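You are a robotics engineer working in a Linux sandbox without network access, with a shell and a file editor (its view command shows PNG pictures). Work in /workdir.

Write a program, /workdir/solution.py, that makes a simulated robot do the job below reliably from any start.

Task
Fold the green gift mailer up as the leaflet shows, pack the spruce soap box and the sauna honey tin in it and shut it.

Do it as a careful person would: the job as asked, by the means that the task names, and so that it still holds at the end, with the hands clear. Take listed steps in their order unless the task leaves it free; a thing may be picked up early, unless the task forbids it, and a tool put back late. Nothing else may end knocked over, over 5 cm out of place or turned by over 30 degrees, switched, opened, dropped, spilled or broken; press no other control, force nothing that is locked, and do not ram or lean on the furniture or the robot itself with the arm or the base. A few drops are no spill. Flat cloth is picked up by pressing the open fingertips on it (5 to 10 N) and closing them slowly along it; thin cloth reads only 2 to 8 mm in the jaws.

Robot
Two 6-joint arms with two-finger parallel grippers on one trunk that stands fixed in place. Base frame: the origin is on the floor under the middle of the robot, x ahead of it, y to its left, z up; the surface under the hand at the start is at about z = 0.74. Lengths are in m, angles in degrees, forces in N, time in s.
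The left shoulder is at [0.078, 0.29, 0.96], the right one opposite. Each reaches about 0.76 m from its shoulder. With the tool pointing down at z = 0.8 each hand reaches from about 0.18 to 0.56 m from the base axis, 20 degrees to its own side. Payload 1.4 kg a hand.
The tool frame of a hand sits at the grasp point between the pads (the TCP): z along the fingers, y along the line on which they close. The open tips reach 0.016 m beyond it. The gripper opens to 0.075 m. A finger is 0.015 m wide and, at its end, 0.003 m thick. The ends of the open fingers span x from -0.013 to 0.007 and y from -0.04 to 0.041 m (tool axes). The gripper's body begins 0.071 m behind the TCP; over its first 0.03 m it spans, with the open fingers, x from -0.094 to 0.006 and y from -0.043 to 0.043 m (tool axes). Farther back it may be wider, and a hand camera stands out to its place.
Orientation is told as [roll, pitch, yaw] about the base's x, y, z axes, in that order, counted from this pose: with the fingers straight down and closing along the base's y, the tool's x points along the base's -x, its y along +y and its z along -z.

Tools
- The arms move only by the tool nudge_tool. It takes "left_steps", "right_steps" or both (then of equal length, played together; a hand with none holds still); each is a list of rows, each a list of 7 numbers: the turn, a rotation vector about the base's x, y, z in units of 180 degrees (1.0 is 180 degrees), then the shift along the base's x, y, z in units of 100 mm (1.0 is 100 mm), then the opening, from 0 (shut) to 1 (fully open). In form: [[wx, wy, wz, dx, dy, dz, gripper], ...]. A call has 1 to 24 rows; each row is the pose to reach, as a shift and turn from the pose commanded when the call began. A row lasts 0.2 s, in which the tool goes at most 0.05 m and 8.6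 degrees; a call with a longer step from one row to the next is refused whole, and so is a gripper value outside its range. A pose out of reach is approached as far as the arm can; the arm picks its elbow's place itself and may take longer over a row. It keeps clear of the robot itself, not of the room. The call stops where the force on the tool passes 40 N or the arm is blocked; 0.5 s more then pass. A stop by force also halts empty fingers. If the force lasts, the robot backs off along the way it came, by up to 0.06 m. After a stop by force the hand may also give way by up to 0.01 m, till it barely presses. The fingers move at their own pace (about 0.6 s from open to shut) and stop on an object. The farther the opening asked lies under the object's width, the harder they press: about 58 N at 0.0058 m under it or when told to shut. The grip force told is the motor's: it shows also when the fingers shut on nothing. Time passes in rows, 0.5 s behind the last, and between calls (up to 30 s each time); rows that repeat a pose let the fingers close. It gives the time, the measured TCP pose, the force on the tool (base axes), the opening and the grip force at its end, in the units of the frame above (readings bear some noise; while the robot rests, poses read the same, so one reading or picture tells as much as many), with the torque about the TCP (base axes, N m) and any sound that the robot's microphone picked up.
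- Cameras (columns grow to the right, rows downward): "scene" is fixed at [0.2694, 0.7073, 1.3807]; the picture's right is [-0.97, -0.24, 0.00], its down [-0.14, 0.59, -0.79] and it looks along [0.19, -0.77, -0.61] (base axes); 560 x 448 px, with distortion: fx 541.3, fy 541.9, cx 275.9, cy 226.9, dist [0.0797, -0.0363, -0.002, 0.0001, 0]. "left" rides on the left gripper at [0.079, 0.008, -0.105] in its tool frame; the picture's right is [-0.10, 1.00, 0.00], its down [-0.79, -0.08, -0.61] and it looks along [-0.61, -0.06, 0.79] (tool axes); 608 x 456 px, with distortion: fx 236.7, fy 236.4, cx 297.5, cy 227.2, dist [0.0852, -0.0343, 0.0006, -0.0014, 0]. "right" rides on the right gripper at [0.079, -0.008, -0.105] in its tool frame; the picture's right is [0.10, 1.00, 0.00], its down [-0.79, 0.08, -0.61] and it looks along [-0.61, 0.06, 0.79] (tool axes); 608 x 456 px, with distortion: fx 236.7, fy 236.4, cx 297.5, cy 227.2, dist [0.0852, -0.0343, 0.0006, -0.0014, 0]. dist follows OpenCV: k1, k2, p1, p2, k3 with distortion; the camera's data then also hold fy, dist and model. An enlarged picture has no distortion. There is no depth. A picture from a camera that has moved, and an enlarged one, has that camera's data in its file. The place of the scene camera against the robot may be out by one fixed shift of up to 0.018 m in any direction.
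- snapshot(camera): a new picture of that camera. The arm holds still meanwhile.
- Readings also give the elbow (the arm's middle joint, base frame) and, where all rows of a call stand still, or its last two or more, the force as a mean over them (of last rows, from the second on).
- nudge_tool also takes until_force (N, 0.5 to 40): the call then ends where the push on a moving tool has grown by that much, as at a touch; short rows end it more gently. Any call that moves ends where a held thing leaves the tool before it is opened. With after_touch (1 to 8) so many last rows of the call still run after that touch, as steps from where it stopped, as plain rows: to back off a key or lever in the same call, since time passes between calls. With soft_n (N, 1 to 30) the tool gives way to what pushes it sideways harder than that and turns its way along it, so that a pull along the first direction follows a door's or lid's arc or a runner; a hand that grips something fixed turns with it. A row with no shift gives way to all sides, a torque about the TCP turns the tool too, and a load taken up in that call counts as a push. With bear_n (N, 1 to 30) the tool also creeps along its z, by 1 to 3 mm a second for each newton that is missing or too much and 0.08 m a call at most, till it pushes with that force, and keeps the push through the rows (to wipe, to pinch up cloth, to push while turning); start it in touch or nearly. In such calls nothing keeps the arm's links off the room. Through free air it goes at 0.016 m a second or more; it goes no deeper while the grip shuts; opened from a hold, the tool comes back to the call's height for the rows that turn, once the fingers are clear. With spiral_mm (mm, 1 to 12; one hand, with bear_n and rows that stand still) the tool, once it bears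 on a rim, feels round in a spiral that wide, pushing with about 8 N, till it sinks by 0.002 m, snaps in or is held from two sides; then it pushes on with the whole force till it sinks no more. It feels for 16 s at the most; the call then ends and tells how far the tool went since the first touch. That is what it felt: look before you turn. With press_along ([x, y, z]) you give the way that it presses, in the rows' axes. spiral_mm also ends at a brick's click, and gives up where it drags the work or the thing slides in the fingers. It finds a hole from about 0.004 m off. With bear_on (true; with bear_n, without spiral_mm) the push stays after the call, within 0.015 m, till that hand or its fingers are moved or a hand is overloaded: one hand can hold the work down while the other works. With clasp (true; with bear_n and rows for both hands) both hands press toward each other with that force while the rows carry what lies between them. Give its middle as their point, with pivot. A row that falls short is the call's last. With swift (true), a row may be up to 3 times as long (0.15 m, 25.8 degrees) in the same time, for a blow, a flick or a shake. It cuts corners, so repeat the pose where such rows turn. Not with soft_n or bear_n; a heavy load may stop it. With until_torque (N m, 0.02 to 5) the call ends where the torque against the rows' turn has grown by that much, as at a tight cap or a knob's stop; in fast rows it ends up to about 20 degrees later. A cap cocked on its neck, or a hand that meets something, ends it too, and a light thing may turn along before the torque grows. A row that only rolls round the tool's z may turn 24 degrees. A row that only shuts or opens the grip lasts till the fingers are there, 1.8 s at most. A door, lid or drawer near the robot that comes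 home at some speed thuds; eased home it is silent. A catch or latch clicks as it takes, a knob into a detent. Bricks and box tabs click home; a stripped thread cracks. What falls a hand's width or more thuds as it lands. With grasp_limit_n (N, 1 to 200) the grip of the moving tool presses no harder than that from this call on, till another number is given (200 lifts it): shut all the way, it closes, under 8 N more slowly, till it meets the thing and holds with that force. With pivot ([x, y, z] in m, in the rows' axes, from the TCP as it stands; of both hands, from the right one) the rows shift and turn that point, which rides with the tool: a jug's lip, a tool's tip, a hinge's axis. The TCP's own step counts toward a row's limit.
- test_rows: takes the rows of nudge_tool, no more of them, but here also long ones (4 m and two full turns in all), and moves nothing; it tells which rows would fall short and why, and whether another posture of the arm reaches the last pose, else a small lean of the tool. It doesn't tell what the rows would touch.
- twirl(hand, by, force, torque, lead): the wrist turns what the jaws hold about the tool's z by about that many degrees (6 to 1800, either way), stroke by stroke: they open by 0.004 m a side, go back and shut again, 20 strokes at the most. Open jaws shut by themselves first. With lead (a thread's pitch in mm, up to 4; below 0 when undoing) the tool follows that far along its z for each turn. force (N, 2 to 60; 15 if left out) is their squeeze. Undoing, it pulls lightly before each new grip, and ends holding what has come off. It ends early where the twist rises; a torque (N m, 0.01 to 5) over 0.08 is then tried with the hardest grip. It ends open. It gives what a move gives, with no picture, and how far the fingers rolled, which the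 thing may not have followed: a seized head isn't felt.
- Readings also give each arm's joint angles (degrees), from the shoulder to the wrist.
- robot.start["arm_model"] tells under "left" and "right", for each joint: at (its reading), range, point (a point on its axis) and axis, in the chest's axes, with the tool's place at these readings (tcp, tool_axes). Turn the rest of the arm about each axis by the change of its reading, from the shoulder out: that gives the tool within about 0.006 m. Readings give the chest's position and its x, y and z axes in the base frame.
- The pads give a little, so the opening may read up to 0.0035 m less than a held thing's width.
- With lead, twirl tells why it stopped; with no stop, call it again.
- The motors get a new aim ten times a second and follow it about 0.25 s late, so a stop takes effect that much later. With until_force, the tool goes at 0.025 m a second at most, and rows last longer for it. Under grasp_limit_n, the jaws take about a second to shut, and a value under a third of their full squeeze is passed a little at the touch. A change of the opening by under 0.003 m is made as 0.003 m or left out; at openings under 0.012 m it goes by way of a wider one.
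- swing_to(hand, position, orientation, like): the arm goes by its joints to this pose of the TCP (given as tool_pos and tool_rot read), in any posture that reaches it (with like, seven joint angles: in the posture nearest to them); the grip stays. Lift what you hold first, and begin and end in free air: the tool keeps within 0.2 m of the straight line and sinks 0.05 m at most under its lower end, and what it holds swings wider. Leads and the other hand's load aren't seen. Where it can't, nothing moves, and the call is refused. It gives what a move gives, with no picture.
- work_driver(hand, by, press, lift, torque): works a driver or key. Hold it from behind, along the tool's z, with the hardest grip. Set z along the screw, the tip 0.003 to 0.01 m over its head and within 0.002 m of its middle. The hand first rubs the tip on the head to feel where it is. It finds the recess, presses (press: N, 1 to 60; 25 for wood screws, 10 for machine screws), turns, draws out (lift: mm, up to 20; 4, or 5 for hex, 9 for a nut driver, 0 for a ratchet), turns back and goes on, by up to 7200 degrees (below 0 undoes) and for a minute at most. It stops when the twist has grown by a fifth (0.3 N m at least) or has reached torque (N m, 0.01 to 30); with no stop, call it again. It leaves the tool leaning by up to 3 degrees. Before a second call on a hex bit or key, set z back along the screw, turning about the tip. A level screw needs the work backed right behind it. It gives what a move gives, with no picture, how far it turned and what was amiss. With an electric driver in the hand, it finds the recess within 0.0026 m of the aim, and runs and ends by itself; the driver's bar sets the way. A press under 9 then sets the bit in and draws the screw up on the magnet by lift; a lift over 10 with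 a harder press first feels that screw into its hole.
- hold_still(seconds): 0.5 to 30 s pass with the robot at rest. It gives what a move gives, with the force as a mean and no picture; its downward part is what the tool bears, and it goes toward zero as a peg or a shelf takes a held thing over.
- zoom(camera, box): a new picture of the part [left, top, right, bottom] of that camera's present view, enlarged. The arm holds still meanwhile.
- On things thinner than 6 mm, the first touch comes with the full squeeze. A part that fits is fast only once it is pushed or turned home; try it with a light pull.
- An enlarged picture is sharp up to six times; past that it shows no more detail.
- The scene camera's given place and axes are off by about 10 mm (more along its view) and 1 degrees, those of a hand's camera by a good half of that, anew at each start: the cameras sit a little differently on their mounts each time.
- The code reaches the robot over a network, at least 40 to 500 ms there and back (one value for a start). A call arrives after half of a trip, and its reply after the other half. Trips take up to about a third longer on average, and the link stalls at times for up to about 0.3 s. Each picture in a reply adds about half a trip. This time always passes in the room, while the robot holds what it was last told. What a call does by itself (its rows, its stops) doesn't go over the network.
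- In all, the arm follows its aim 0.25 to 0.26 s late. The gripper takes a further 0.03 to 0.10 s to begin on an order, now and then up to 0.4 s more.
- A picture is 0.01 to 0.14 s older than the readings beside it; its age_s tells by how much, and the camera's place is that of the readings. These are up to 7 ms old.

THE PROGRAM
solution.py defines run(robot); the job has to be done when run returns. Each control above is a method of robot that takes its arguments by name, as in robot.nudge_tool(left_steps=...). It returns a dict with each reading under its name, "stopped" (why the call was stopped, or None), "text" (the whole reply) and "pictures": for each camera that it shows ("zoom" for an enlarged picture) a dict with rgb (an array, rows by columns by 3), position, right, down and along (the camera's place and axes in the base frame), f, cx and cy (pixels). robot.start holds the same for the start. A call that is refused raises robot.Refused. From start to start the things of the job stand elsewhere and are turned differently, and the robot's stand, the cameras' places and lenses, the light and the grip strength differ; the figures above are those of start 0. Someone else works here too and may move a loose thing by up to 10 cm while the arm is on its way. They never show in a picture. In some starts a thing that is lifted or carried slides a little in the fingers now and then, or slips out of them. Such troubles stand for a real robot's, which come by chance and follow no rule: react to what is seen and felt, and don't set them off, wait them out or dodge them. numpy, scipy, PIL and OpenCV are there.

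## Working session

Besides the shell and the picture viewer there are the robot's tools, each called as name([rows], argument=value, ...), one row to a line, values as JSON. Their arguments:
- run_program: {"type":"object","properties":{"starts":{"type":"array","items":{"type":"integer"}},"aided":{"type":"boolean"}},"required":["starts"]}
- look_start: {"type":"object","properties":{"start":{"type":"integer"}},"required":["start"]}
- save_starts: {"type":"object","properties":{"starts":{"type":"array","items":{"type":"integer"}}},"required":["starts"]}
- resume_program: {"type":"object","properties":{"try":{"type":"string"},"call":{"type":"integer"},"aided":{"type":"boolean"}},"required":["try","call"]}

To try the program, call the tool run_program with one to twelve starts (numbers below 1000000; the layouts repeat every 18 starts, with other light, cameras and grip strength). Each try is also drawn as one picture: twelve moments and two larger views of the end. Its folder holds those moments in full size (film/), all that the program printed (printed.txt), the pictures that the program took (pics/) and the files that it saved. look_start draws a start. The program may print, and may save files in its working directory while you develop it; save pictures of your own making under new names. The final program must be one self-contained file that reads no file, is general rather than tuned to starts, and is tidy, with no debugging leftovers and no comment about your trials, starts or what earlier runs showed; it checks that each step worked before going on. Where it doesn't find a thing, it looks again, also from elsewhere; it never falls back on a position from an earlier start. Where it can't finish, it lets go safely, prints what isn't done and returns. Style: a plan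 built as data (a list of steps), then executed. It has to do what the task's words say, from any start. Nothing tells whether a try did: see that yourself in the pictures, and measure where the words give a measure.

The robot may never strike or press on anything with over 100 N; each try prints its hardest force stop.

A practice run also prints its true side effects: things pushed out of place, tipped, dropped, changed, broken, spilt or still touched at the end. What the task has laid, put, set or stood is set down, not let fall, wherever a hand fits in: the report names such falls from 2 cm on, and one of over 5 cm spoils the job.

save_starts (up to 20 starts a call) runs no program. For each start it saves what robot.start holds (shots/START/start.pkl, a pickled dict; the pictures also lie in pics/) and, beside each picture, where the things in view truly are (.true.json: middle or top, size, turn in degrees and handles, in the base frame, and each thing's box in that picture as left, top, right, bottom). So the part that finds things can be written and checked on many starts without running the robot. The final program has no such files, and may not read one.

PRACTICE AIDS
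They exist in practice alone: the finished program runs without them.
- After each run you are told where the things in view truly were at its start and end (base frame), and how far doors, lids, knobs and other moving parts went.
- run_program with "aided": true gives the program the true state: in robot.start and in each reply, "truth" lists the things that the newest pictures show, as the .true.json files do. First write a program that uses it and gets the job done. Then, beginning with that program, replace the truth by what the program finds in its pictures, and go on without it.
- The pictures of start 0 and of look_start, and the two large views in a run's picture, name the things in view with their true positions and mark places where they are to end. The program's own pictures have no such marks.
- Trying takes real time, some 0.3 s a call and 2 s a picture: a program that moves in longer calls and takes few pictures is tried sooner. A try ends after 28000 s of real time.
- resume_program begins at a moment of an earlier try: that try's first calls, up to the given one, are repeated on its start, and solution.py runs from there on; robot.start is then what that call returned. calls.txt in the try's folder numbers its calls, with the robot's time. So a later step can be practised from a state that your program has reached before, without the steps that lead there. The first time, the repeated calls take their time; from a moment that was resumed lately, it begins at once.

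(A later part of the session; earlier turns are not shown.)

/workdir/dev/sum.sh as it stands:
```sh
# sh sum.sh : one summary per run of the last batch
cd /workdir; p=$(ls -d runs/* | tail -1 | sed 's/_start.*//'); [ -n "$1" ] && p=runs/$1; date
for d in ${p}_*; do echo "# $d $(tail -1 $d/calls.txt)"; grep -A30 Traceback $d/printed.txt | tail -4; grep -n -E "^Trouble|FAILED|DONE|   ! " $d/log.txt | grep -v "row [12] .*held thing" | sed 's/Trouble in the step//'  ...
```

run_program(starts=[0,22,27,13,16,19,21,23,25,26], aided=true)

```text
start 0: the program ran to its end; ended at 743 s after 545 calls; force stops 0; side effects: none; picture: runs/091_start0/film.png
truly, at the start (base frame, m): green gift mailer middle [0.276, -0.104, 0.741], turned -76.0 degrees; spruce soap box middle [0.388, 0.231, 0.753], turned 119.0 degrees; green gift mailer inside top [0.28, -0.103, 0.743], turned -76.0 degrees; sauna honey tin middle [0.304, 0.191, 0.753], turned 109.0 degrees; green gift mailer back wall middle [0.358, -0.084, 0.741], turned to -0.0 degrees (shut 90.0, open 0.0); green gift mailer right back ear middle [0.383, -0.19, 0.741], turned to 0.0 degrees (shut 90.0, open 0.0); green gift mailer left back ear middle [0.331, 0.021, 0.741], turned to 0.0 degrees (shut 90.0, open 0.0); small order tray middle [0.348, 0.212, 0.745], turned 115.0 degrees; green gift mailer lid middle [0.439, -0.064, 0.741], turned to -0.0 degrees (shut 90.0, open 0.0); green gift mailer right outer wall middle [0.304, -0.22, 0.741], turned to -0.0 degrees (shut 90.0, open 0.0); green gift mailer front wall middle [0.194, -0.124, 0.741], turned to 0.0 degrees (shut 90.0, open 0.0); green gift mailer left outer wall middle [0.248, 0.011, 0.741], turned to -0.0 degrees (shut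 90.0, open 0.0); green gift mailer left inner wall middle [0.232, 0.076, 0.741], turned to 0.0 degrees (shut 90.0, open 0.0); green gift mailer left wall top middle [0.24, 0.044, 0.741], turned to 0.0 degrees (shut 90.0, open 0.0); green gift mailer right lid wing middle [0.463, -0.161, 0.741], turned to 0.0 degrees (shut 90.0, open 0.0); green gift mailer right wall top middle [0.313, -0.253, 0.741], turned to 0.0 degrees (shut 90.0, open 0.0)
truly, at the end (base frame, m): green gift mailer middle [0.394, -0.067, 0.741], turned -96.0 degrees; spruce soap box middle [0.4, -0.102, 0.752], turned 175.0 degrees; green gift mailer inside top [0.398, -0.068, 0.743], turned -96.0 degrees; sauna honey tin middle [0.397, -0.033, 0.752], turned 155.0 degrees; green gift mailer right wall top middle [0.385, -0.152, 0.803], turned to 80.8 degrees (shut 90.0, open 0.0); green gift mailer right outer wall middle [0.385, -0.155, 0.772], turned to 89.6 degrees (shut 90.0, open 0.0); green gift mailer right inner wall middle [0.386, -0.148, 0.774], turned to 98.5 degrees (shut 90.0, open 0.0); green gift mailer right lid wing middle [0.388, -0.142, 0.778], turned to 96.1 degrees (shut 90.0, open 0.0); small order tray middle [0.351, 0.213, 0.745], turned 117.0 degrees; green gift mailer lid middle [0.394, -0.067, 0.8], turned to 91.5 degrees (shut 90.0, open 0.0); green gift mailer left wall top middle [0.402, 0.018, 0.803], turned to 80.8 degrees (shut 90.0, open 0.0); green gift mailer tuck flap middle [0.343, -0.062, 0.771], turned to 88.1 degrees (shut 90.0, open 0.0); green gift mailer front wall middle [0.34, -0.062, 0.772], turned to 89.3 degrees (shut 90.0, open 0.0); green gift mailer left outer wall middle [0.402, 0.021, 0.772], turned to 89.6 degrees (shut 90.0, open 0.0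); green gift mailer back wall middle [0.447, -0.072, 0.772], turned to 91.0 degrees (shut 90.0, open 0.0); green gift mailer left inner wall middle [0.402, 0.014, 0.774], turned to 98.4 degrees (shut 90.0, open 0.0)
truly, parts that move: green gift mailer back wall turns from 90 (shut) to 0 (open) degrees: -0 at the start, -0 to 158 on the way, 91 at the end; green gift mailer right back ear turns from 90 (shut) to 0 (open) degrees: 0 at the start, -56.1 to 164.9 on the way, 89.5 at the end; green gift mailer left back ear turns from 90 (shut) to 0 (open) degrees: 0 at the start, -56.1 to 165.2 on the way, 90 at the end; green gift mailer lid turns from 90 (shut) to 0 (open) degrees: -0 at the start, -10.5 to 91.5 on the way, 91.5 at the end; green gift mailer right outer wall turns from 90 (shut) to 0 (open) degrees: -0 at the start, -0 to 90.5 on the way, 89.6 at the end; green gift mailer front wall turns from 90 (shut) to 0 (open) degrees: 0 at the start, -0.2 to 157.2 on the way, 89.3 at the end; green gift mailer left outer wall turns from 90 (shut) to 0 (open) degrees: -0 at the start, -0.1 to 90.5 on the way, 89.6 at the end; green gift mailer left inner wall turns from 90 (shut) to 0 (open) degrees: 0 at the start, 0 to 110.8 on the way, 98.4 at the end

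start 22: the program ran to its end; ended at 624 s after 518 calls; force stops 0; side effects: none; picture: runs/091_start22/film.png
truly, at the start (base frame, m): green gift mailer middle [0.296, -0.153, 0.741], turned -62.0 degrees; spruce soap box middle [0.368, 0.132, 0.753], turned -5.0 degrees; green gift mailer inside top [0.299, -0.151, 0.743], turned -62.0 degrees; sauna honey tin middle [0.383, 0.224, 0.753], turned -15.0 degrees; small order tray middle [0.375, 0.176, 0.745], turned -9.0 degrees; green gift mailer left lid wing middle [0.397, 0.013, 0.741], turned to 0.0 degrees (shut 90.0, open 0.0); green gift mailer left back ear middle [0.318, -0.018, 0.741], turned to 0.0 degrees (shut 90.0, open 0.0); green gift mailer left inner wall middle [0.208, 0.011, 0.741], turned to 0.0 degrees (shut 90.0, open 0.0); green gift mailer left wall top middle [0.223, -0.019, 0.741], turned to 0.0 degrees (shut 90.0, open 0.0); green gift mailer left outer wall middle [0.239, -0.048, 0.741], turned to -0.0 degrees (shut 90.0, open 0.0); green gift mailer front wall middle [0.221, -0.193, 0.741], turned to 0.0 degrees (shut 90.0, open 0.0); green gift mailer right outer wall middle [0.352, -0.258, 0.741], turned to -0.0 degrees (shut 90.0, open 0.0); green gift mailer back wall middle [0.37, -0.113, 0.741], turned to -0.0 degrees (shut 90.0, open 0.0); green gift mailer right front ear middle [0.273, -0.288, 0.741], turned to -0.0 degrees (shut 90.0, open 0.0); green gift mailer lid middle [0.443, -0.074, 0.741], turned to -0.0 degrees (shut 90.0, open 0.0); green gift mailer right wall top middle [0.368, -0.288, 0.741], turned to 0.0 degrees (shut 90.0, open 0.0)
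truly, at the end (base frame, m): green gift mailer middle [0.399, -0.075, 0.741], turned -98.0 degrees; spruce soap box middle [0.405, -0.108, 0.752], turned -11.0 degrees; green gift mailer inside top [0.403, -0.075, 0.743], turned -98.0 degrees; sauna honey tin middle [0.407, -0.04, 0.752], turned -14.0 degrees; green gift mailer right wall top middle [0.386, -0.159, 0.803], turned to 80.5 degrees (shut 90.0, open 0.0); green gift mailer right outer wall middle [0.386, -0.162, 0.772], turned to 89.6 degrees (shut 90.0, open 0.0); green gift mailer right lid wing middle [0.389, -0.15, 0.778], turned to 93.4 degrees (shut 90.0, open 0.0); green gift mailer right inner wall middle [0.387, -0.155, 0.774], turned to 98.8 degrees (shut 90.0, open 0.0); small order tray middle [0.376, 0.176, 0.745], turned -9.0 degrees; green gift mailer lid middle [0.399, -0.075, 0.8], turned to 91.5 degrees (shut 90.0, open 0.0); green gift mailer left wall top middle [0.411, 0.01, 0.803], turned to 85.1 degrees (shut 90.0, open 0.0); green gift mailer tuck flap middle [0.348, -0.067, 0.771], turned to 88.1 degrees (shut 90.0, open 0.0); green gift mailer front wall middle [0.345, -0.067, 0.772], turned to 89.3 degrees (shut 90.0, open 0.0); green gift mailer left outer wall middle [0.412, 0.013, 0.772], turned to 89.6 degrees (shut 90.0, open 0.0); green gift mailer left inner wall middle [0.411, 0.006, 0.773], turned to 94.2 degrees (shut 90.0, open 0.0); green gift mailer back wall middle [0.452, -0.083, 0.772], turned to 91.0 degrees (shut 90.0, open 0.0)
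truly, parts that move: green gift mailer left lid wing turns from 90 (shut) to 0 (open) degrees: 0 at the start, -2.2 to 172 on the way, 91.7 at the end; green gift mailer left back ear turns from 90 (shut) to 0 (open) degrees: 0 at the start, -50.5 to 165 on the way, 89.5 at the end; green gift mailer left inner wall turns from 90 (shut) to 0 (open) degrees: 0 at the start, 0 to 113.6 on the way, 94.2 at the end; green gift mailer left wall top turns from 90 (shut) to 0 (open) degrees: 0 at the start, -0.2 to 98.5 on the way, 85.1 at the end; green gift mailer left outer wall turns from 90 (shut) to 0 (open) degrees: -0 at the start, -0.1 to 90.6 on the way, 89.6 at the end; green gift mailer front wall turns from 90 (shut) to 0 (open) degrees: 0 at the start, 0 to 152.7 on the way, 89.3 at the end; green gift mailer right outer wall turns from 90 (shut) to 0 (open) degrees: -0 at the start, -0 to 90.5 on the way, 89.6 at the end; green gift mailer back wall turns from 90 (shut) to 0 (open) degrees: -0 at the start, -0 to 156.5 on the way, 91 at the end

start 27: the program ran to its end; ended at 629 s after 519 calls; force stops 1, the hardest at 44 N; side effects: none; picture: runs/091_start27/film.png
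truly, at the start (base frame, m): green gift mailer middle [0.376, -0.231, 0.741], turned -76.0 degrees; spruce soap box middle [0.473, 0.122, 0.753], turned -99.0 degrees; green gift mailer inside top [0.38, -0.23, 0.743], turned -76.0 degrees; sauna honey tin middle [0.563, 0.101, 0.753], turned -109.0 degrees; green gift mailer front wall middle [0.294, -0.251, 0.741], turned to 0.0 degrees (shut 90.0, open 0.0); green gift mailer left front ear middle [0.269, -0.145, 0.741], turned to -0.0 degrees (shut 90.0, open 0.0); green gift mailer left outer wall middle [0.348, -0.115, 0.741], turned to -0.0 degrees (shut 90.0, open 0.0); green gift mailer back wall middle [0.458, -0.211, 0.741], turned to -0.0 degrees (shut 90.0, open 0.0); green gift mailer left wall top middle [0.34, -0.082, 0.741], turned to 0.0 degrees (shut 90.0, open 0.0); green gift mailer right front ear middle [0.321, -0.356, 0.741], turned to -0.0 degrees (shut 90.0, open 0.0); green gift mailer right outer wall middle [0.404, -0.346, 0.741], turned to -0.0 degrees (shut 90.0, open 0.0); green gift mailer left back ear middle [0.431, -0.106, 0.741], turned to 0.0 degrees (shut 90.0, open 0.0); green gift mailer left inner wall middle [0.332, -0.05, 0.741], turned to 0.0 degrees (shut 90.0, open 0.0); green gift mailer right wall top middle [0.412, -0.379, 0.741], turned to 0.0 degrees (shut 90.0, open 0.0); green gift mailer right back ear middle [0.482, -0.317, 0.741], turned to 0.0 degrees (shut 90.0, open 0.0); green gift mailer lid middle [0.539, -0.191, 0.741], turned to -0.0 degrees (shut 90.0, open 0.0)
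truly, at the end (base frame, m): green gift mailer middle [0.379, -0.068, 0.741], turned -99.0 degrees; spruce soap box middle [0.383, -0.102, 0.752], turned -10.0 degrees; green gift mailer inside top [0.383, -0.069, 0.743], turned -99.0 degrees; sauna honey tin middle [0.386, -0.033, 0.752], turned -97.0 degrees; green gift mailer right wall top middle [0.365, -0.152, 0.803], turned to 80.2 degrees (shut 90.0, open 0.0); green gift mailer right outer wall middle [0.365, -0.156, 0.772], turned to 89.6 degrees (shut 90.0, open 0.0); green gift mailer right lid wing middle [0.368, -0.144, 0.778], turned to 91.2 degrees (shut 90.0, open 0.0); green gift mailer right inner wall middle [0.366, -0.149, 0.774], turned to 99.1 degrees (shut 90.0, open 0.0); green gift mailer lid middle [0.38, -0.068, 0.8], turned to 91.5 degrees (shut 90.0, open 0.0); green gift mailer left wall top middle [0.393, 0.016, 0.803], turned to 87.8 degrees (shut 90.0, open 0.0); green gift mailer tuck flap middle [0.328, -0.06, 0.771], turned to 88.1 degrees (shut 90.0, open 0.0); green gift mailer front wall middle [0.325, -0.06, 0.772], turned to 89.4 degrees (shut 90.0, open 0.0); green gift mailer back wall middle [0.432, -0.077, 0.772], turned to 91.0 degrees (shut 90.0, open 0.0); green gift mailer left outer wall middle [0.393, 0.019, 0.772], turned to 89.5 degrees (shut 90.0, open 0.0); green gift mailer left inner wall middle [0.392, 0.012, 0.773], turned to 91.5 degrees (shut 90.0, open 0.0); green gift mailer left lid wing middle [0.393, 0.007, 0.778], turned to 92.3 degrees (shut 90.0, open 0.0)
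truly, parts that move: green gift mailer front wall turns from 90 (shut) to 0 (open) degrees: 0 at the start, 0 to 155 on the way, 89.4 at the end; green gift mailer left front ear turns from 90 (shut) to 0 (open) degrees: -0 at the start, -44.1 to 168 on the way, 89.5 at the end; green gift mailer left outer wall turns from 90 (shut) to 0 (open) degrees: -0 at the start, -0.1 to 91.4 on the way, 89.5 at the end; green gift mailer back wall turns from 90 (shut) to 0 (open) degrees: -0 at the start, -0 to 155.3 on the way, 91 at the end; green gift mailer left wall top turns from 90 (shut) to 0 (open) degrees: 0 at the start, -0.3 to 88.9 on the way, 87.8 at the end; green gift mailer right front ear turns from 90 (shut) to 0 (open) degrees: -0 at the start, -44.1 to 162.8 on the way, 89.5 at the end; green gift mailer right outer wall turns from 90 (shut) to 0 (open) degrees: -0 at the start, -0 to 90.5 on the way, 89.6 at the end; green gift mailer left back ear turns from 90 (shut) to 0 (open) degrees: 0 at the start, -46 to 164.5 on the way, 89.5 at the end

start 13: the program ran to its end; ended at 510 s after 406 calls; force stops 0; side effects: none; picture: runs/091_start13/film.png
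truly, at the start (base frame, m): green gift mailer middle [0.351, -0.133, 0.741], turned -106.0 degrees; spruce soap box middle [0.27, 0.183, 0.753], turned -91.0 degrees; green gift mailer inside top [0.355, -0.134, 0.743], turned -106.0 degrees; sauna honey tin middle [0.363, 0.175, 0.753], turned -101.0 degrees; green gift mailer front wall middle [0.27, -0.11, 0.741], turned to 0.0 degrees (shut 90.0, open 0.0); green gift mailer left front ear middle [0.3, -0.006, 0.741], turned to -0.0 degrees (shut 90.0, open 0.0); green gift mailer left outer wall middle [0.383, -0.018, 0.741], turned to -0.0 degrees (shut 90.0, open 0.0); green gift mailer back wall middle [0.432, -0.156, 0.741], turned to -0.0 degrees (shut 90.0, open 0.0); green gift mailer right front ear middle [0.241, -0.215, 0.741], turned to -0.0 degrees (shut 90.0, open 0.0); green gift mailer right outer wall middle [0.318, -0.247, 0.741], turned to -0.0 degrees (shut 90.0, open 0.0); green gift mailer left wall top middle [0.392, 0.014, 0.741], turned to 0.0 degrees (shut 90.0, open 0.0); green gift mailer left back ear middle [0.46, -0.051, 0.741], turned to 0.0 degrees (shut 90.0, open 0.0); small order tray middle [0.315, 0.179, 0.745], turned -95.0 degrees; green gift mailer right wall top middle [0.309, -0.28, 0.741], turned to 0.0 degrees (shut 90.0, open 0.0); green gift mailer right back ear middle [0.401, -0.26, 0.741], turned to 0.0 degrees (shut 90.0, open 0.0); green gift mailer left inner wall middle [0.401, 0.046, 0.741], turned to 0.0 degrees (shut 90.0, open 0.0)
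truly, at the end (base frame, m): green gift mailer middle [0.385, -0.077, 0.741], turned -101.0 degrees; spruce soap box middle [0.39, -0.111, 0.752], turned -11.0 degrees; green gift mailer inside top [0.389, -0.077, 0.743], turned -101.0 degrees; sauna honey tin middle [0.393, -0.04, 0.752], turned -91.0 degrees; green gift mailer right wall top middle [0.369, -0.16, 0.803], turned to 81.4 degrees (shut 90.0, open 0.0); green gift mailer right outer wall middle [0.369, -0.164, 0.772], turned to 89.6 degrees (shut 90.0, open 0.0); green gift mailer right lid wing middle [0.372, -0.151, 0.778], turned to 92.8 degrees (shut 90.0, open 0.0); green gift mailer right inner wall middle [0.37, -0.157, 0.774], turned to 97.8 degrees (shut 90.0, open 0.0); green gift mailer left wall top middle [0.401, 0.007, 0.803], turned to 81.0 degrees (shut 90.0, open 0.0); green gift mailer lid middle [0.385, -0.077, 0.8], turned to 91.5 degrees (shut 90.0, open 0.0); small order tray middle [0.315, 0.179, 0.745], turned -95.0 degrees; green gift mailer left outer wall middle [0.401, 0.01, 0.772], turned to 89.6 degrees (shut 90.0, open 0.0); green gift mailer left inner wall middle [0.4, 0.003, 0.774], turned to 98.2 degrees (shut 90.0, open 0.0); green gift mailer left lid wing middle [0.4, -0.002, 0.778], turned to 93.1 degrees (shut 90.0, open 0.0); green gift mailer tuck flap middle [0.334, -0.067, 0.771], turned to 88.1 degrees (shut 90.0, open 0.0); green gift mailer front wall middle [0.331, -0.067, 0.772], turned to 89.4 degrees (shut 90.0, open 0.0)
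truly, parts that move: green gift mailer front wall turns from 90 (shut) to 0 (open) degrees: 0 at the start, 0 to 158.9 on the way, 89.4 at the end; green gift mailer left front ear turns from 90 (shut) to 0 (open) degrees: -0 at the start, -56.2 to 169.6 on the way, 90 at the end; green gift mailer left outer wall turns from 90 (shut) to 0 (open) degrees: -0 at the start, -0.1 to 90.7 on the way, 89.6 at the end; green gift mailer back wall turns from 90 (shut) to 0 (open) degrees: -0 at the start, -0 to 163.2 on the way, 91 at the end; green gift mailer right front ear turns from 90 (shut) to 0 (open) degrees: -0 at the start, -56.2 to 167.8 on the way, 89.5 at the end; green gift mailer right outer wall turns from 90 (shut) to 0 (open) degrees: -0 at the start, -0 to 90.4 on the way, 89.6 at the end; green gift mailer left wall top turns from 90 (shut) to 0 (open) degrees: 0 at the start, -0.3 to 98.9 on the way, 81 at the end; green gift mailer left back ear turns from 90 (shut) to 0 (open) degrees: 0 at the start, -76.4 to 161.8 on the way, 89.5 at the end

start 16: the program ran to its end; ended at 552 s after 467 calls; force stops 0; side effects: none; picture: runs/091_start16/film.png
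truly, at the start (base frame, m): green gift mailer middle [0.284, -0.105, 0.741], turned -79.0 degrees; spruce soap box middle [0.294, 0.262, 0.753], turned -99.0 degrees; green gift mailer inside top [0.287, -0.104, 0.743], turned -79.0 degrees; sauna honey tin middle [0.385, 0.24, 0.753], turned -109.0 degrees; small order tray middle [0.338, 0.251, 0.745], turned -103.0 degrees; green gift mailer front wall middle [0.201, -0.121, 0.741], turned to 0.0 degrees (shut 90.0, open 0.0); green gift mailer back wall middle [0.367, -0.089, 0.741], turned to -0.0 degrees (shut 90.0, open 0.0); green gift mailer right outer wall middle [0.306, -0.222, 0.741], turned to -0.0 degrees (shut 90.0, open 0.0); green gift mailer left inner wall middle [0.248, 0.078, 0.741], turned to 0.0 degrees (shut 90.0, open 0.0); green gift mailer left outer wall middle [0.261, 0.012, 0.741], turned to -0.0 degrees (shut 90.0, open 0.0); green gift mailer right front ear middle [0.223, -0.228, 0.741], turned to -0.0 degrees (shut 90.0, open 0.0); green gift mailer left front ear middle [0.181, -0.014, 0.741], turned to -0.0 degrees (shut 90.0, open 0.0); green gift mailer right back ear middle [0.386, -0.196, 0.741], turned to 0.0 degrees (shut 90.0, open 0.0); green gift mailer left back ear middle [0.344, 0.018, 0.741], turned to 0.0 degrees (shut 90.0, open 0.0); green gift mailer right wall top middle [0.313, -0.255, 0.741], turned to 0.0 degrees (shut 90.0, open 0.0); green gift mailer left lid wing middle [0.429, 0.025, 0.741], turned to 0.0 degrees (shut 90.0, open 0.0)
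truly, at the end (base frame, m): green gift mailer middle [0.418, -0.052, 0.741], turned -95.0 degrees; spruce soap box middle [0.425, -0.083, 0.752], turned -9.0 degrees; green gift mailer inside top [0.422, -0.052, 0.743], turned -95.0 degrees; sauna honey tin middle [0.419, -0.013, 0.752], turned -105.0 degrees; green gift mailer right wall top middle [0.41, -0.137, 0.803], turned to 79.9 degrees (shut 90.0, open 0.0); green gift mailer right outer wall middle [0.409, -0.14, 0.772], turned to 89.6 degrees (shut 90.0, open 0.0); green gift mailer right lid wing middle [0.412, -0.128, 0.778], turned to 92.6 degrees (shut 90.0, open 0.0); green gift mailer right inner wall middle [0.41, -0.133, 0.774], turned to 99.3 degrees (shut 90.0, open 0.0); green gift mailer lid middle [0.418, -0.052, 0.8], turned to 91.5 degrees (shut 90.0, open 0.0); green gift mailer left wall top middle [0.425, 0.033, 0.802], turned to 93.6 degrees (shut 90.0, open 0.0); green gift mailer tuck flap middle [0.366, -0.047, 0.771], turned to 88.1 degrees (shut 90.0, open 0.0); green gift mailer left outer wall middle [0.426, 0.036, 0.772], turned to 89.6 degrees (shut 90.0, open 0.0); green gift mailer front wall middle [0.363, -0.047, 0.772], turned to 89.3 degrees (shut 90.0, open 0.0); small order tray middle [0.338, 0.251, 0.745], turned -103.0 degrees; green gift mailer left front ear middle [0.395, 0.036, 0.771], turned to 89.5 degrees (shut 90.0, open 0.0); green gift mailer back wall middle [0.471, -0.057, 0.772], turned to 91.0 degrees (shut 90.0, open 0.0)
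truly, parts that move: green gift mailer front wall turns from 90 (shut) to 0 (open) degrees: 0 at the start, 0 to 157 on the way, 89.3 at the end; green gift mailer back wall turns from 90 (shut) to 0 (open) degrees: -0 at the start, -0 to 156.5 on the way, 91 at the end; green gift mailer right outer wall turns from 90 (shut) to 0 (open) degrees: -0 at the start, -0 to 90.4 on the way, 89.6 at the end; green gift mailer left inner wall turns from 90 (shut) to 0 (open) degrees: 0 at the start, 0 to 110.5 on the way, 85.7 at the end; green gift mailer left outer wall turns from 90 (shut) to 0 (open) degrees: -0 at the start, -0.1 to 90.7 on the way, 89.6 at the end; green gift mailer right front ear turns from 90 (shut) to 0 (open) degrees: -0 at the start, -49.3 to 165.2 on the way, 89.5 at the end; green gift mailer left front ear turns from 90 (shut) to 0 (open) degrees: -0 at the start, -49.3 to 168.3 on the way, 89.5 at the end; green gift mailer right back ear turns from 90 (shut) to 0 (open) degrees: 0 at the start, -48.7 to 172 on the way, 89.5 at the end

start 19: the program ran to its end; ended at 519 s after 433 calls; force stops 0; side effects: none; picture: runs/091_start19/film.png
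truly, at the start (base frame, m): green gift mailer middle [0.377, -0.184, 0.741], turned -67.0 degrees; spruce soap box middle [0.517, 0.134, 0.753], turned 101.0 degrees; green gift mailer inside top [0.381, -0.182, 0.743], turned -67.0 degrees; sauna honey tin middle [0.425, 0.122, 0.753], turned 91.0 degrees; green gift mailer front wall middle [0.3, -0.217, 0.741], turned to 0.0 degrees (shut 90.0, open 0.0); green gift mailer right front ear middle [0.343, -0.316, 0.741], turned to -0.0 degrees (shut 90.0, open 0.0); green gift mailer right outer wall middle [0.423, -0.294, 0.741], turned to -0.0 degrees (shut 90.0, open 0.0); green gift mailer left front ear middle [0.258, -0.116, 0.741], turned to -0.0 degrees (shut 90.0, open 0.0); green gift mailer back wall middle [0.455, -0.151, 0.741], turned to -0.0 degrees (shut 90.0, open 0.0); green gift mailer left outer wall middle [0.331, -0.074, 0.741], turned to -0.0 degrees (shut 90.0, open 0.0); green gift mailer right wall top middle [0.436, -0.325, 0.741], turned to 0.0 degrees (shut 90.0, open 0.0); green gift mailer right back ear middle [0.496, -0.252, 0.741], turned to 0.0 degrees (shut 90.0, open 0.0); green gift mailer left wall top middle [0.318, -0.043, 0.741], turned to 0.0 degrees (shut 90.0, open 0.0); green gift mailer left back ear middle [0.412, -0.052, 0.741], turned to 0.0 degrees (shut 90.0, open 0.0); green gift mailer right inner wall middle [0.449, -0.356, 0.741], turned to 0.0 degrees (shut 90.0, open 0.0); green gift mailer left inner wall middle [0.305, -0.012, 0.741], turned to 0.0 degrees (shut 90.0, open 0.0)
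truly, at the end (base frame, m): green gift mailer middle [0.381, -0.055, 0.741], turned -95.0 degrees; spruce soap box middle [0.39, -0.087, 0.752], turned 175.0 degrees; green gift mailer inside top [0.385, -0.055, 0.743], turned -95.0 degrees; sauna honey tin middle [0.384, -0.019, 0.752], turned 111.0 degrees; green gift mailer right wall top middle [0.374, -0.14, 0.803], turned to 80.8 degrees (shut 90.0, open 0.0); green gift mailer right outer wall middle [0.374, -0.143, 0.772], turned to 89.6 degrees (shut 90.0, open 0.0); green gift mailer right lid wing middle [0.376, -0.131, 0.778], turned to 91.7 degrees (shut 90.0, open 0.0); green gift mailer right inner wall middle [0.375, -0.136, 0.774], turned to 98.4 degrees (shut 90.0, open 0.0); green gift mailer lid middle [0.382, -0.055, 0.8], turned to 91.5 degrees (shut 90.0, open 0.0); green gift mailer left wall top middle [0.389, 0.03, 0.802], turned to 92.9 degrees (shut 90.0, open 0.0); small order tray middle [0.473, 0.129, 0.745], turned 97.0 degrees; green gift mailer tuck flap middle [0.33, -0.05, 0.771], turned to 88.1 degrees (shut 90.0, open 0.0); green gift mailer front wall middle [0.327, -0.05, 0.772], turned to 89.3 degrees (shut 90.0, open 0.0); green gift mailer left outer wall middle [0.389, 0.033, 0.772], turned to 89.6 degrees (shut 90.0, open 0.0); green gift mailer left inner wall middle [0.388, 0.026, 0.772], turned to 86.4 degrees (shut 90.0, open 0.0); green gift mailer left lid wing middle [0.389, 0.021, 0.778], turned to 92.6 degrees (shut 90.0, open 0.0)
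truly, parts that move: green gift mailer front wall turns from 90 (shut) to 0 (open) degrees: 0 at the start, 0 to 158.1 on the way, 89.3 at the end; green gift mailer right front ear turns from 90 (shut) to 0 (open) degrees: -0 at the start, -53.3 to 161.2 on the way, 89.5 at the end; green gift mailer right outer wall turns from 90 (shut) to 0 (open) degrees: -0 at the start, -0 to 90.5 on the way, 89.6 at the end; green gift mailer left front ear turns from 90 (shut) to 0 (open) degrees: -0 at the start, -53.3 to 171.4 on the way, 89.5 at the end; green gift mailer back wall turns from 90 (shut) to 0 (open) degrees: -0 at the start, -0 to 162.8 on the way, 91 at the end; green gift mailer left outer wall turns from 90 (shut) to 0 (open) degrees: -0 at the start, -0.1 to 91.3 on the way, 89.6 at the end; green gift mailer right wall top turns from 90 (shut) to 0 (open) degrees: 0 at the start, -0.2 to 99.6 on the way, 80.8 at the end; green gift mailer right back ear turns from 90 (shut) to 0 (open) degrees: 0 at the start, -74.8 to 166.8 on the way, 89.5 at the end

start 21: the program ran to its end; ended at 694 s after 458 calls; force stops 0; side effects: none; picture: runs/091_start21/film.png
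truly, at the start (base frame, m): green gift mailer middle [0.271, -0.176, 0.741], turned -124.0 degrees; spruce soap box middle [0.436, 0.217, 0.753], turned 150.0 degrees; green gift mailer inside top [0.275, -0.178, 0.743], turned -124.0 degrees; sauna honey tin middle [0.383, 0.141, 0.753], turned 140.0 degrees; green gift mailer left outer wall middle [0.338, -0.077, 0.741], turned to -0.0 degrees (shut 90.0, open 0.0); green gift mailer back wall middle [0.342, -0.223, 0.741], turned to -0.0 degrees (shut 90.0, open 0.0); green gift mailer front wall middle [0.201, -0.129, 0.741], turned to 0.0 degrees (shut 90.0, open 0.0); green gift mailer left back ear middle [0.401, -0.132, 0.741], turned to 0.0 degrees (shut 90.0, open 0.0); water jug middle [0.385, 0.67, 0.912], turned -70.0 degrees; green gift mailer left front ear middle [0.263, -0.039, 0.741], turned to -0.0 degrees (shut 90.0, open 0.0); green gift mailer left wall top middle [0.357, -0.049, 0.741], turned to 0.0 degrees (shut 90.0, open 0.0); green gift mailer left inner wall middle [0.375, -0.021, 0.741], turned to 0.0 degrees (shut 90.0, open 0.0); green gift mailer right outer wall middle [0.205, -0.275, 0.741], turned to -0.0 degrees (shut 90.0, open 0.0); green gift mailer right back ear middle [0.28, -0.312, 0.741], turned to 0.0 degrees (shut 90.0, open 0.0); green gift mailer lid middle [0.41, -0.269, 0.741], turned to -0.0 degrees (shut 90.0, open 0.0); green gift mailer left lid wing middle [0.466, -0.187, 0.741], turned to 0.0 degrees (shut 90.0, open 0.0)
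truly, at the end (base frame, m): green gift mailer middle [0.364, -0.065, 0.742], turned -99.0 degrees; spruce soap box middle [0.371, -0.1, 0.753], turned 171.0 degrees; green gift mailer inside top [0.368, -0.066, 0.743], turned -99.0 degrees; sauna honey tin middle [0.376, -0.041, 0.752], turned 153.0 degrees; green gift mailer right wall top middle [0.352, -0.149, 0.803], turned to 80.0 degrees (shut 90.0, open 0.0); green gift mailer right lid wing middle [0.353, -0.141, 0.784], turned to 91.2 degrees (shut 90.0, open 0.0); green gift mailer right outer wall middle [0.351, -0.153, 0.772], turned to 89.6 degrees (shut 90.0, open 0.0); green gift mailer right inner wall middle [0.352, -0.146, 0.774], turned to 99.2 degrees (shut 90.0, open 0.0); small order tray middle [0.411, 0.18, 0.745], turned 146.0 degrees; green gift mailer left wall top middle [0.377, 0.019, 0.802], turned to 95.0 degrees (shut 90.0, open 0.0); green gift mailer lid middle [0.366, -0.066, 0.807], turned to 85.8 degrees (shut 90.0, open 0.0); green gift mailer left outer wall middle [0.378, 0.022, 0.772], turned to 89.6 degrees (shut 90.0, open 0.0); green gift mailer left lid wing middle [0.376, 0.01, 0.784], turned to 93.6 degrees (shut 90.0, open 0.0); green gift mailer tuck flap middle [0.314, -0.058, 0.784], turned to 93.4 degrees (shut 90.0, open 0.0); green gift mailer left inner wall middle [0.377, 0.016, 0.772], turned to 85.1 degrees (shut 90.0, open 0.0); green gift mailer front wall middle [0.311, -0.057, 0.772], turned to 90.2 degrees (shut 90.0, open 0.0)
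truly, parts that move: green gift mailer left outer wall turns from 90 (shut) to 0 (open) degrees: -0 at the start, -0.1 to 91.2 on the way, 89.6 at the end; green gift mailer back wall turns from 90 (shut) to 0 (open) degrees: -0 at the start, -0 to 158.1 on the way, 89.7 at the end; green gift mailer front wall turns from 90 (shut) to 0 (open) degrees: 0 at the start, 0 to 161.9 on the way, 90.2 at the end; green gift mailer left back ear turns from 90 (shut) to 0 (open) degrees: 0 at the start, -56.8 to 159.4 on the way, 89.5 at the end; green gift mailer left front ear turns from 90 (shut) to 0 (open) degrees: -0 at the start, -69.7 to 164.3 on the way, 89.5 at the end; green gift mailer left wall top turns from 90 (shut) to 0 (open) degrees: 0 at the start, -0.3 to 98.2 on the way, 95 at the end; green gift mailer left inner wall turns from 90 (shut) to 0 (open) degrees: 0 at the start, 0 to 110.8 on the way, 85.1 at the end; green gift mailer right outer wall turns from 90 (shut) to 0 (open) degrees: -0 at the start, -0 to 90.4 on the way, 89.6 at the end

start 23: the program ran to its end; ended at 607 s after 473 calls; force stops 0; side effects: none; picture: runs/091_start23/film.png
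truly, at the start (base frame, m): green gift mailer middle [0.277, -0.071, 0.741], turned -64.0 degrees; spruce soap box middle [0.414, 0.25, 0.753], turned 34.0 degrees; green gift mailer inside top [0.28, -0.069, 0.743], turned -64.0 degrees; sauna honey tin middle [0.367, 0.331, 0.753], turned 24.0 degrees; small order tray middle [0.391, 0.289, 0.745], turned 30.0 degrees; green gift mailer back wall middle [0.353, -0.034, 0.741], turned to -0.0 degrees (shut 90.0, open 0.0); green gift mailer right back ear middle [0.398, -0.133, 0.741], turned to 0.0 degrees (shut 90.0, open 0.0); green gift mailer right outer wall middle [0.328, -0.178, 0.741], turned to -0.0 degrees (shut 90.0, open 0.0); green gift mailer front wall middle [0.201, -0.107, 0.741], turned to 0.0 degrees (shut 90.0, open 0.0); green gift mailer right wall top middle [0.343, -0.209, 0.741], turned to 0.0 degrees (shut 90.0, open 0.0); green gift mailer lid middle [0.428, 0.002, 0.741], turned to -0.0 degrees (shut 90.0, open 0.0); green gift mailer right front ear middle [0.249, -0.205, 0.741], turned to -0.0 degrees (shut 90.0, open 0.0); green gift mailer left back ear middle [0.305, 0.063, 0.741], turned to 0.0 degrees (shut 90.0, open 0.0); green gift mailer right lid wing middle [0.471, -0.088, 0.741], turned to 0.0 degrees (shut 90.0, open 0.0); green gift mailer left outer wall middle [0.225, 0.037, 0.741], turned to -0.0 degrees (shut 90.0, open 0.0); green gift mailer right inner wall middle [0.357, -0.239, 0.741], turned to 0.0 degrees (shut 90.0, open 0.0)
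truly, at the end (base frame, m): green gift mailer middle [0.371, -0.052, 0.741], turned -95.0 degrees; spruce soap box middle [0.38, -0.09, 0.752], turned -5.0 degrees; green gift mailer inside top [0.375, -0.052, 0.743], turned -95.0 degrees; sauna honey tin middle [0.376, -0.021, 0.752], turned 12.0 degrees; green gift mailer right wall top middle [0.365, -0.137, 0.803], turned to 80.3 degrees (shut 90.0, open 0.0); green gift mailer right outer wall middle [0.364, -0.14, 0.772], turned to 89.6 degrees (shut 90.0, open 0.0); green gift mailer right lid wing middle [0.366, -0.128, 0.778], turned to 91.0 degrees (shut 90.0, open 0.0); green gift mailer right inner wall middle [0.365, -0.133, 0.774], turned to 98.9 degrees (shut 90.0, open 0.0); green gift mailer lid middle [0.372, -0.052, 0.8], turned to 91.5 degrees (shut 90.0, open 0.0); green gift mailer left wall top middle [0.378, 0.033, 0.802], turned to 93.6 degrees (shut 90.0, open 0.0); green gift mailer left outer wall middle [0.379, 0.037, 0.772], turned to 89.6 degrees (shut 90.0, open 0.0); small order tray middle [0.391, 0.289, 0.745], turned 30.0 degrees; green gift mailer tuck flap middle [0.32, -0.048, 0.771], turned to 88.1 degrees (shut 90.0, open 0.0); green gift mailer front wall middle [0.317, -0.047, 0.772], turned to 89.3 degrees (shut 90.0, open 0.0); green gift mailer left inner wall middle [0.378, 0.029, 0.772], turned to 85.8 degrees (shut 90.0, open 0.0); green gift mailer left lid wing middle [0.379, 0.024, 0.778], turned to 91.2 degrees (shut 90.0, open 0.0)
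truly, parts that move: green gift mailer back wall turns from 90 (shut) to 0 (open) degrees: -0 at the start, -0 to 162.7 on the way, 91 at the end; green gift mailer right back ear turns from 90 (shut) to 0 (open) degrees: 0 at the start, -73.8 to 168.6 on the way, 89.5 at the end; green gift mailer right outer wall turns from 90 (shut) to 0 (open) degrees: -0 at the start, -0 to 90.5 on the way, 89.6 at the end; green gift mailer front wall turns from 90 (shut) to 0 (open) degrees: 0 at the start, 0 to 161.9 on the way, 89.3 at the end; green gift mailer right wall top turns from 90 (shut) to 0 (open) degrees: 0 at the start, -0.3 to 99.4 on the way, 80.3 at the end; green gift mailer lid turns from 90 (shut) to 0 (open) degrees: -0 at the start, -7.7 to 91.5 on the way, 91.5 at the end; green gift mailer right front ear turns from 90 (shut) to 0 (open) degrees: -0 at the start, -65.5 to 168 on the way, 89.5 at the end; green gift mailer left back ear turns from 90 (shut) to 0 (open) degrees: 0 at the start, -73.8 to 151.3 on the way, 90 at the end

start 25: the program ran to its end; ended at 599 s after 504 calls; force stops 0; side effects: none; picture: runs/091_start25/film.png
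truly, at the start (base frame, m): green gift mailer middle [0.251, -0.126, 0.741], turned -80.0 degrees; spruce soap box middle [0.311, 0.267, 0.753], turned -80.0 degrees; green gift mailer inside top [0.255, -0.125, 0.743], turned -80.0 degrees; sauna honey tin middle [0.403, 0.278, 0.753], turned -90.0 degrees; small order tray middle [0.356, 0.272, 0.745], turned -84.0 degrees; green gift mailer left outer wall middle [0.23, -0.008, 0.741], turned to -0.0 degrees (shut 90.0, open 0.0); green gift mailer left back ear middle [0.314, -0.004, 0.741], turned to 0.0 degrees (shut 90.0, open 0.0); green gift mailer back wall middle [0.334, -0.111, 0.741], turned to -0.0 degrees (shut 90.0, open 0.0); green gift mailer left wall top middle [0.224, 0.025, 0.741], turned to 0.0 degrees (shut 90.0, open 0.0); green gift mailer left front ear middle [0.15, -0.033, 0.741], turned to -0.0 degrees (shut 90.0, open 0.0); green gift mailer left inner wall middle [0.218, 0.058, 0.741], turned to 0.0 degrees (shut 90.0, open 0.0); green gift mailer front wall middle [0.168, -0.14, 0.741], turned to -0.0 degrees (shut 90.0, open 0.0); green gift mailer left lid wing middle [0.399, 0.002, 0.741], turned to 0.0 degrees (shut 90.0, open 0.0); green gift mailer lid middle [0.416, -0.096, 0.741], turned to -0.0 degrees (shut 90.0, open 0.0); green gift mailer right back ear middle [0.352, -0.218, 0.741], turned to 0.0 degrees (shut 90.0, open 0.0); green gift mailer right outer wall middle [0.272, -0.243, 0.741], turned to -0.0 degrees (shut 90.0, open 0.0)
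truly, at the end (base frame, m): green gift mailer middle [0.391, -0.056, 0.741], turned -94.0 degrees; spruce soap box middle [0.4, -0.089, 0.752], turned -6.0 degrees; green gift mailer inside top [0.395, -0.056, 0.743], turned -94.0 degrees; sauna honey tin middle [0.397, -0.018, 0.752], turned -91.0 degrees; green gift mailer right wall top middle [0.385, -0.141, 0.803], turned to 79.8 degrees (shut 90.0, open 0.0); green gift mailer right outer wall middle [0.385, -0.144, 0.772], turned to 89.6 degrees (shut 90.0, open 0.0); green gift mailer right lid wing middle [0.387, -0.132, 0.778], turned to 91.6 degrees (shut 90.0, open 0.0); green gift mailer right inner wall middle [0.385, -0.137, 0.774], turned to 99.4 degrees (shut 90.0, open 0.0); green gift mailer lid middle [0.392, -0.056, 0.8], turned to 91.5 degrees (shut 90.0, open 0.0); green gift mailer left wall top middle [0.397, 0.029, 0.802], turned to 92.9 degrees (shut 90.0, open 0.0); small order tray middle [0.356, 0.272, 0.745], turned -84.0 degrees; green gift mailer tuck flap middle [0.34, -0.052, 0.771], turned to 88.1 degrees (shut 90.0, open 0.0); green gift mailer front wall middle [0.337, -0.052, 0.772], turned to 89.4 degrees (shut 90.0, open 0.0); green gift mailer left outer wall middle [0.397, 0.032, 0.772], turned to 89.6 degrees (shut 90.0, open 0.0); green gift mailer back wall middle [0.444, -0.06, 0.772], turned to 91.0 degrees (shut 90.0, open 0.0); green gift mailer left inner wall middle [0.397, 0.025, 0.772], turned to 86.4 degrees (shut 90.0, open 0.0)
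truly, parts that move: green gift mailer left outer wall turns from 90 (shut) to 0 (open) degrees: -0 at the start, -0.1 to 90.5 on the way, 89.6 at the end; green gift mailer left back ear turns from 90 (shut) to 0 (open) degrees: 0 at the start, -50.9 to 164.5 on the way, 90 at the end; green gift mailer back wall turns from 90 (shut) to 0 (open) degrees: -0 at the start, -0 to 156.9 on the way, 91 at the end; green gift mailer left wall top turns from 90 (shut) to 0 (open) degrees: 0 at the start, -0.3 to 98.6 on the way, 92.9 at the end; green gift mailer left front ear turns from 90 (shut) to 0 (open) degrees: -0 at the start, -49.2 to 172 on the way, 89.5 at the end; green gift mailer left inner wall turns from 90 (shut) to 0 (open) degrees: 0 at the start, 0 to 111.2 on the way, 86.4 at the end; green gift mailer front wall turns from 90 (shut) to 0 (open) degrees: -0 at the start, -0 to 157.2 on the way, 89.4 at the end; green gift mailer left lid wing turns from 90 (shut) to 0 (open) degrees: 0 at the start, -1.2 to 172 on the way, 92.8 at the end

start 26: the program ran to its end; ended at 438 s after 352 calls; force stops 0; side effects: none; picture: runs/091_start26/film.png
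truly, at the start (base frame, m): green gift mailer middle [0.216, -0.218, 0.741], turned -102.0 degrees; spruce soap box middle [0.29, 0.154, 0.753], turned -40.0 degrees; green gift mailer inside top [0.22, -0.219, 0.743], turned -102.0 degrees; sauna honey tin middle [0.355, 0.221, 0.753], turned -50.0 degrees; green gift mailer left inner wall middle [0.255, -0.036, 0.741], turned to 0.0 degrees (shut 90.0, open 0.0); green gift mailer left wall top middle [0.248, -0.069, 0.741], turned to 0.0 degrees (shut 90.0, open 0.0); small order tray middle [0.322, 0.186, 0.745], turned -44.0 degrees; green gift mailer back wall middle [0.299, -0.236, 0.741], turned to -0.0 degrees (shut 90.0, open 0.0); green gift mailer left outer wall middle [0.241, -0.102, 0.741], turned to -0.0 degrees (shut 90.0, open 0.0); green gift mailer left back ear middle [0.32, -0.13, 0.741], turned to 0.0 degrees (shut 90.0, open 0.0); green gift mailer left front ear middle [0.158, -0.094, 0.741], turned to -0.0 degrees (shut 90.0, open 0.0); green gift mailer lid middle [0.38, -0.254, 0.741], turned to -0.0 degrees (shut 90.0, open 0.0); green gift mailer left lid wing middle [0.401, -0.157, 0.741], turned to 0.0 degrees (shut 90.0, open 0.0); green gift mailer front wall middle [0.134, -0.2, 0.741], turned to 0.0 degrees (shut 90.0, open 0.0); green gift mailer right back ear middle [0.274, -0.342, 0.741], turned to 0.0 degrees (shut 90.0, open 0.0); green gift mailer right outer wall middle [0.191, -0.334, 0.741], turned to -0.0 degrees (shut 90.0, open 0.0)
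truly, at the end (base frame, m): green gift mailer middle [0.405, -0.096, 0.741], turned -100.0 degrees; spruce soap box middle [0.287, 0.15, 0.753], turned -42.0 degrees; sauna honey tin middle [0.355, 0.221, 0.753], turned -50.0 degrees; small order tray middle [0.322, 0.186, 0.745], turned -44.0 degrees; green gift mailer right lid wing middle [0.442, -0.204, 0.855], turned to 0.4 degrees (shut 90.0, open 0.0); green gift mailer right wall top middle [0.39, -0.18, 0.803], turned to 80.4 degrees (shut 90.0, open 0.0); green gift mailer right outer wall middle [0.39, -0.184, 0.772], turned to 89.6 degrees (shut 90.0, open 0.0); green gift mailer left wall top middle [0.42, -0.013, 0.803], turned to 80.2 degrees (shut 90.0, open 0.0); green gift mailer left outer wall middle [0.421, -0.009, 0.772], turned to 89.6 degrees (shut 90.0, open 0.0); green gift mailer left inner wall middle [0.42, -0.016, 0.774], turned to 99.0 degrees (shut 90.0, open 0.0); green gift mailer left lid wing middle [0.477, -0.008, 0.855], turned to -1.2 degrees (shut 90.0, open 0.0); green gift mailer front wall middle [0.353, -0.087, 0.772], turned to 90.6 degrees (shut 90.0, open 0.0); green gift mailer tuck flap middle [0.46, -0.106, 0.934], turned to 0.1 degrees (shut 90.0, open 0.0); green gift mailer lid middle [0.459, -0.106, 0.855], turned to 0.1 degrees (shut 90.0, open 0.0); green gift mailer back wall middle [0.459, -0.106, 0.772], turned to 89.5 degrees (shut 90.0, open 0.0)
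truly, parts that move: green gift mailer left inner wall turns from 90 (shut) to 0 (open) degrees: 0 at the start, 0 to 111.5 on the way, 99 at the end; green gift mailer left wall top turns from 90 (shut) to 0 (open) degrees: 0 at the start, -0.3 to 98.6 on the way, 80.2 at the end; green gift mailer back wall turns from 90 (shut) to 0 (open) degrees: -0 at the start, -0 to 156.9 on the way, 89.5 at the end; green gift mailer left outer wall turns from 90 (shut) to 0 (open) degrees: -0 at the start, -0.1 to 91 on the way, 89.6 at the end; green gift mailer left back ear turns from 90 (shut) to 0 (open) degrees: 0 at the start, -50.4 to 164.2 on the way, 89.5 at the end; green gift mailer left front ear turns from 90 (shut) to 0 (open) degrees: -0 at the start, -45.4 to 169.8 on the way, 89.5 at the end; green gift mailer lid turns from 90 (shut) to 0 (open) degrees: -0 at the start, -0 to 2.8 on the way, 0.1 at the end; green gift mailer left lid wing turns from 90 (shut) to 0 (open) degrees: 0 at the start, -1.2 to 0.9 on the way, -1.2 at the end
```

```bash
cd /workdir/dev; sh sum.sh
```

```text
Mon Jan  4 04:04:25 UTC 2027
# runs/091_start0 545 743.1 s zoom
342: "pack the sauna honey tin": the sauna honey tin is not in the jaws.
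356: "pack the sauna honey tin": the sauna honey tin is not in the jaws.
371: "pack the sauna honey tin": the sauna honey tin is not in the jaws.
425: "fold the right wing of the lid": the right wing has not come round to the lid.
513:DONE
 B=91 F=90 lbe=90 lfe=89 li=100 lo=90 lt=80 lw=93 L=90 rbe=90 rfe=90 ri=100 ro=90 rt=80 rw=96 T=89 393,-67,1,-6,0
# runs/091_start13 406 510.0 s zoom
389:DONE
 B=91 F=89 lbe=90 lfe=90 li=100 lo=90 lt=81 lw=93 L=90 rbe=89 rfe=90 ri=99 ro=90 rt=81 rw=93 T=89 384,-78,1,-10,0
# runs/091_start16 467 551.5 s zoom
283: "pack the spruce soap box": the spruce soap box is not in the jaws.
296: "pack the spruce soap box": the spruce soap box is not in the jaws.
443:DONE
 B=91 F=90 lbe=89 lfe=90 li=86 lo=90 lt=94 lw=91 L=92 rbe=89 rfe=89 ri=101 ro=89 rt=80 rw=93 T=88 419,-53,0,-5,0
# runs/091_start19 433 518.5 s zoom
411:DONE
 B=91 F=90 lbe=90 lfe=90 li=86 lo=90 lt=94 lw=93 L=92 rbe=89 rfe=89 ri=100 ro=89 rt=81 rw=93 T=88 382,-56,0,-5,0
# runs/091_start21 458 693.9 s zoom
431:DONE
 B=89 F=90 lbe=91 lfe=90 li=86 lo=90 lt=95 lw=94 L=86 rbe=89 rfe=88 ri=100 ro=89 rt=80 rw=92 T=94 364,-65,1,-9,0
# runs/091_start22 518 624.1 s zoom
253: "roll the left side over its ears": the left tabs have not clicked home.
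485:DONE
 B=91 F=90 lbe=90 lfe=90 li=94 lo=90 lt=86 lw=92 L=92 rbe=90 rfe=90 ri=100 ro=90 rt=80 rw=94 T=88 398,-75,1,-8,0
# runs/091_start23 473 606.8 s zoom
444:DONE
 B=91 F=90 lbe=90 lfe=90 li=86 lo=90 lt=94 lw=92 L=92 rbe=89 rfe=88 ri=100 ro=90 rt=80 rw=91 T=88 369,-52,0,-6,0
# runs/091_start25 504 598.6 s zoom
366: "fold the right wing of the lid": the right wing has not come round to the lid.
388: "fold the right wing of the lid": the right wing has not come round to the lid.
473:DONE
 B=91 F=90 lbe=89 lfe=91 li=86 lo=90 lt=94 lw=93 L=91 rbe=90 rfe=90 ri=100 ro=90 rt=78 rw=92 T=88 391,-58,1,-5,0
# runs/091_start26 352 437.8 s zoom
287: "pack the spruce soap box": the spruce soap box is not in the jaws.
300: "pack the spruce soap box": the spruce soap box is not in the jaws.
313: "pack the spruce soap box": the spruce soap box is not in the jaws.
326: "pack the spruce soap box": the spruce soap box is not in the jaws.
331:FAILED 16 pack the spruce soap box
 B=88 F=90 lbe=90 lfe=90 li=100 lo=90 lt=80 L=0 rbe=89 rfe=89 ri=100 ro=89 rt=80 409,-98,0,-12,0
# runs/091_start27 519 629.2 s zoom
244:   ! stopped in row 1 (left hand): the force on the tool passed its limit at 44 N (the readings are from after the stop); the commanded []
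246: "roll the left side over its ears": the left arm did not get through its move.
485:DONE
 B=91 F=91 lbe=90 lfe=89 li=92 lo=90 lt=88 lw=92 L=90 rbe=89 rfe=89 ri=100 ro=89 rt=80 rw=92 T=90 379,-69,0,-9,0
```

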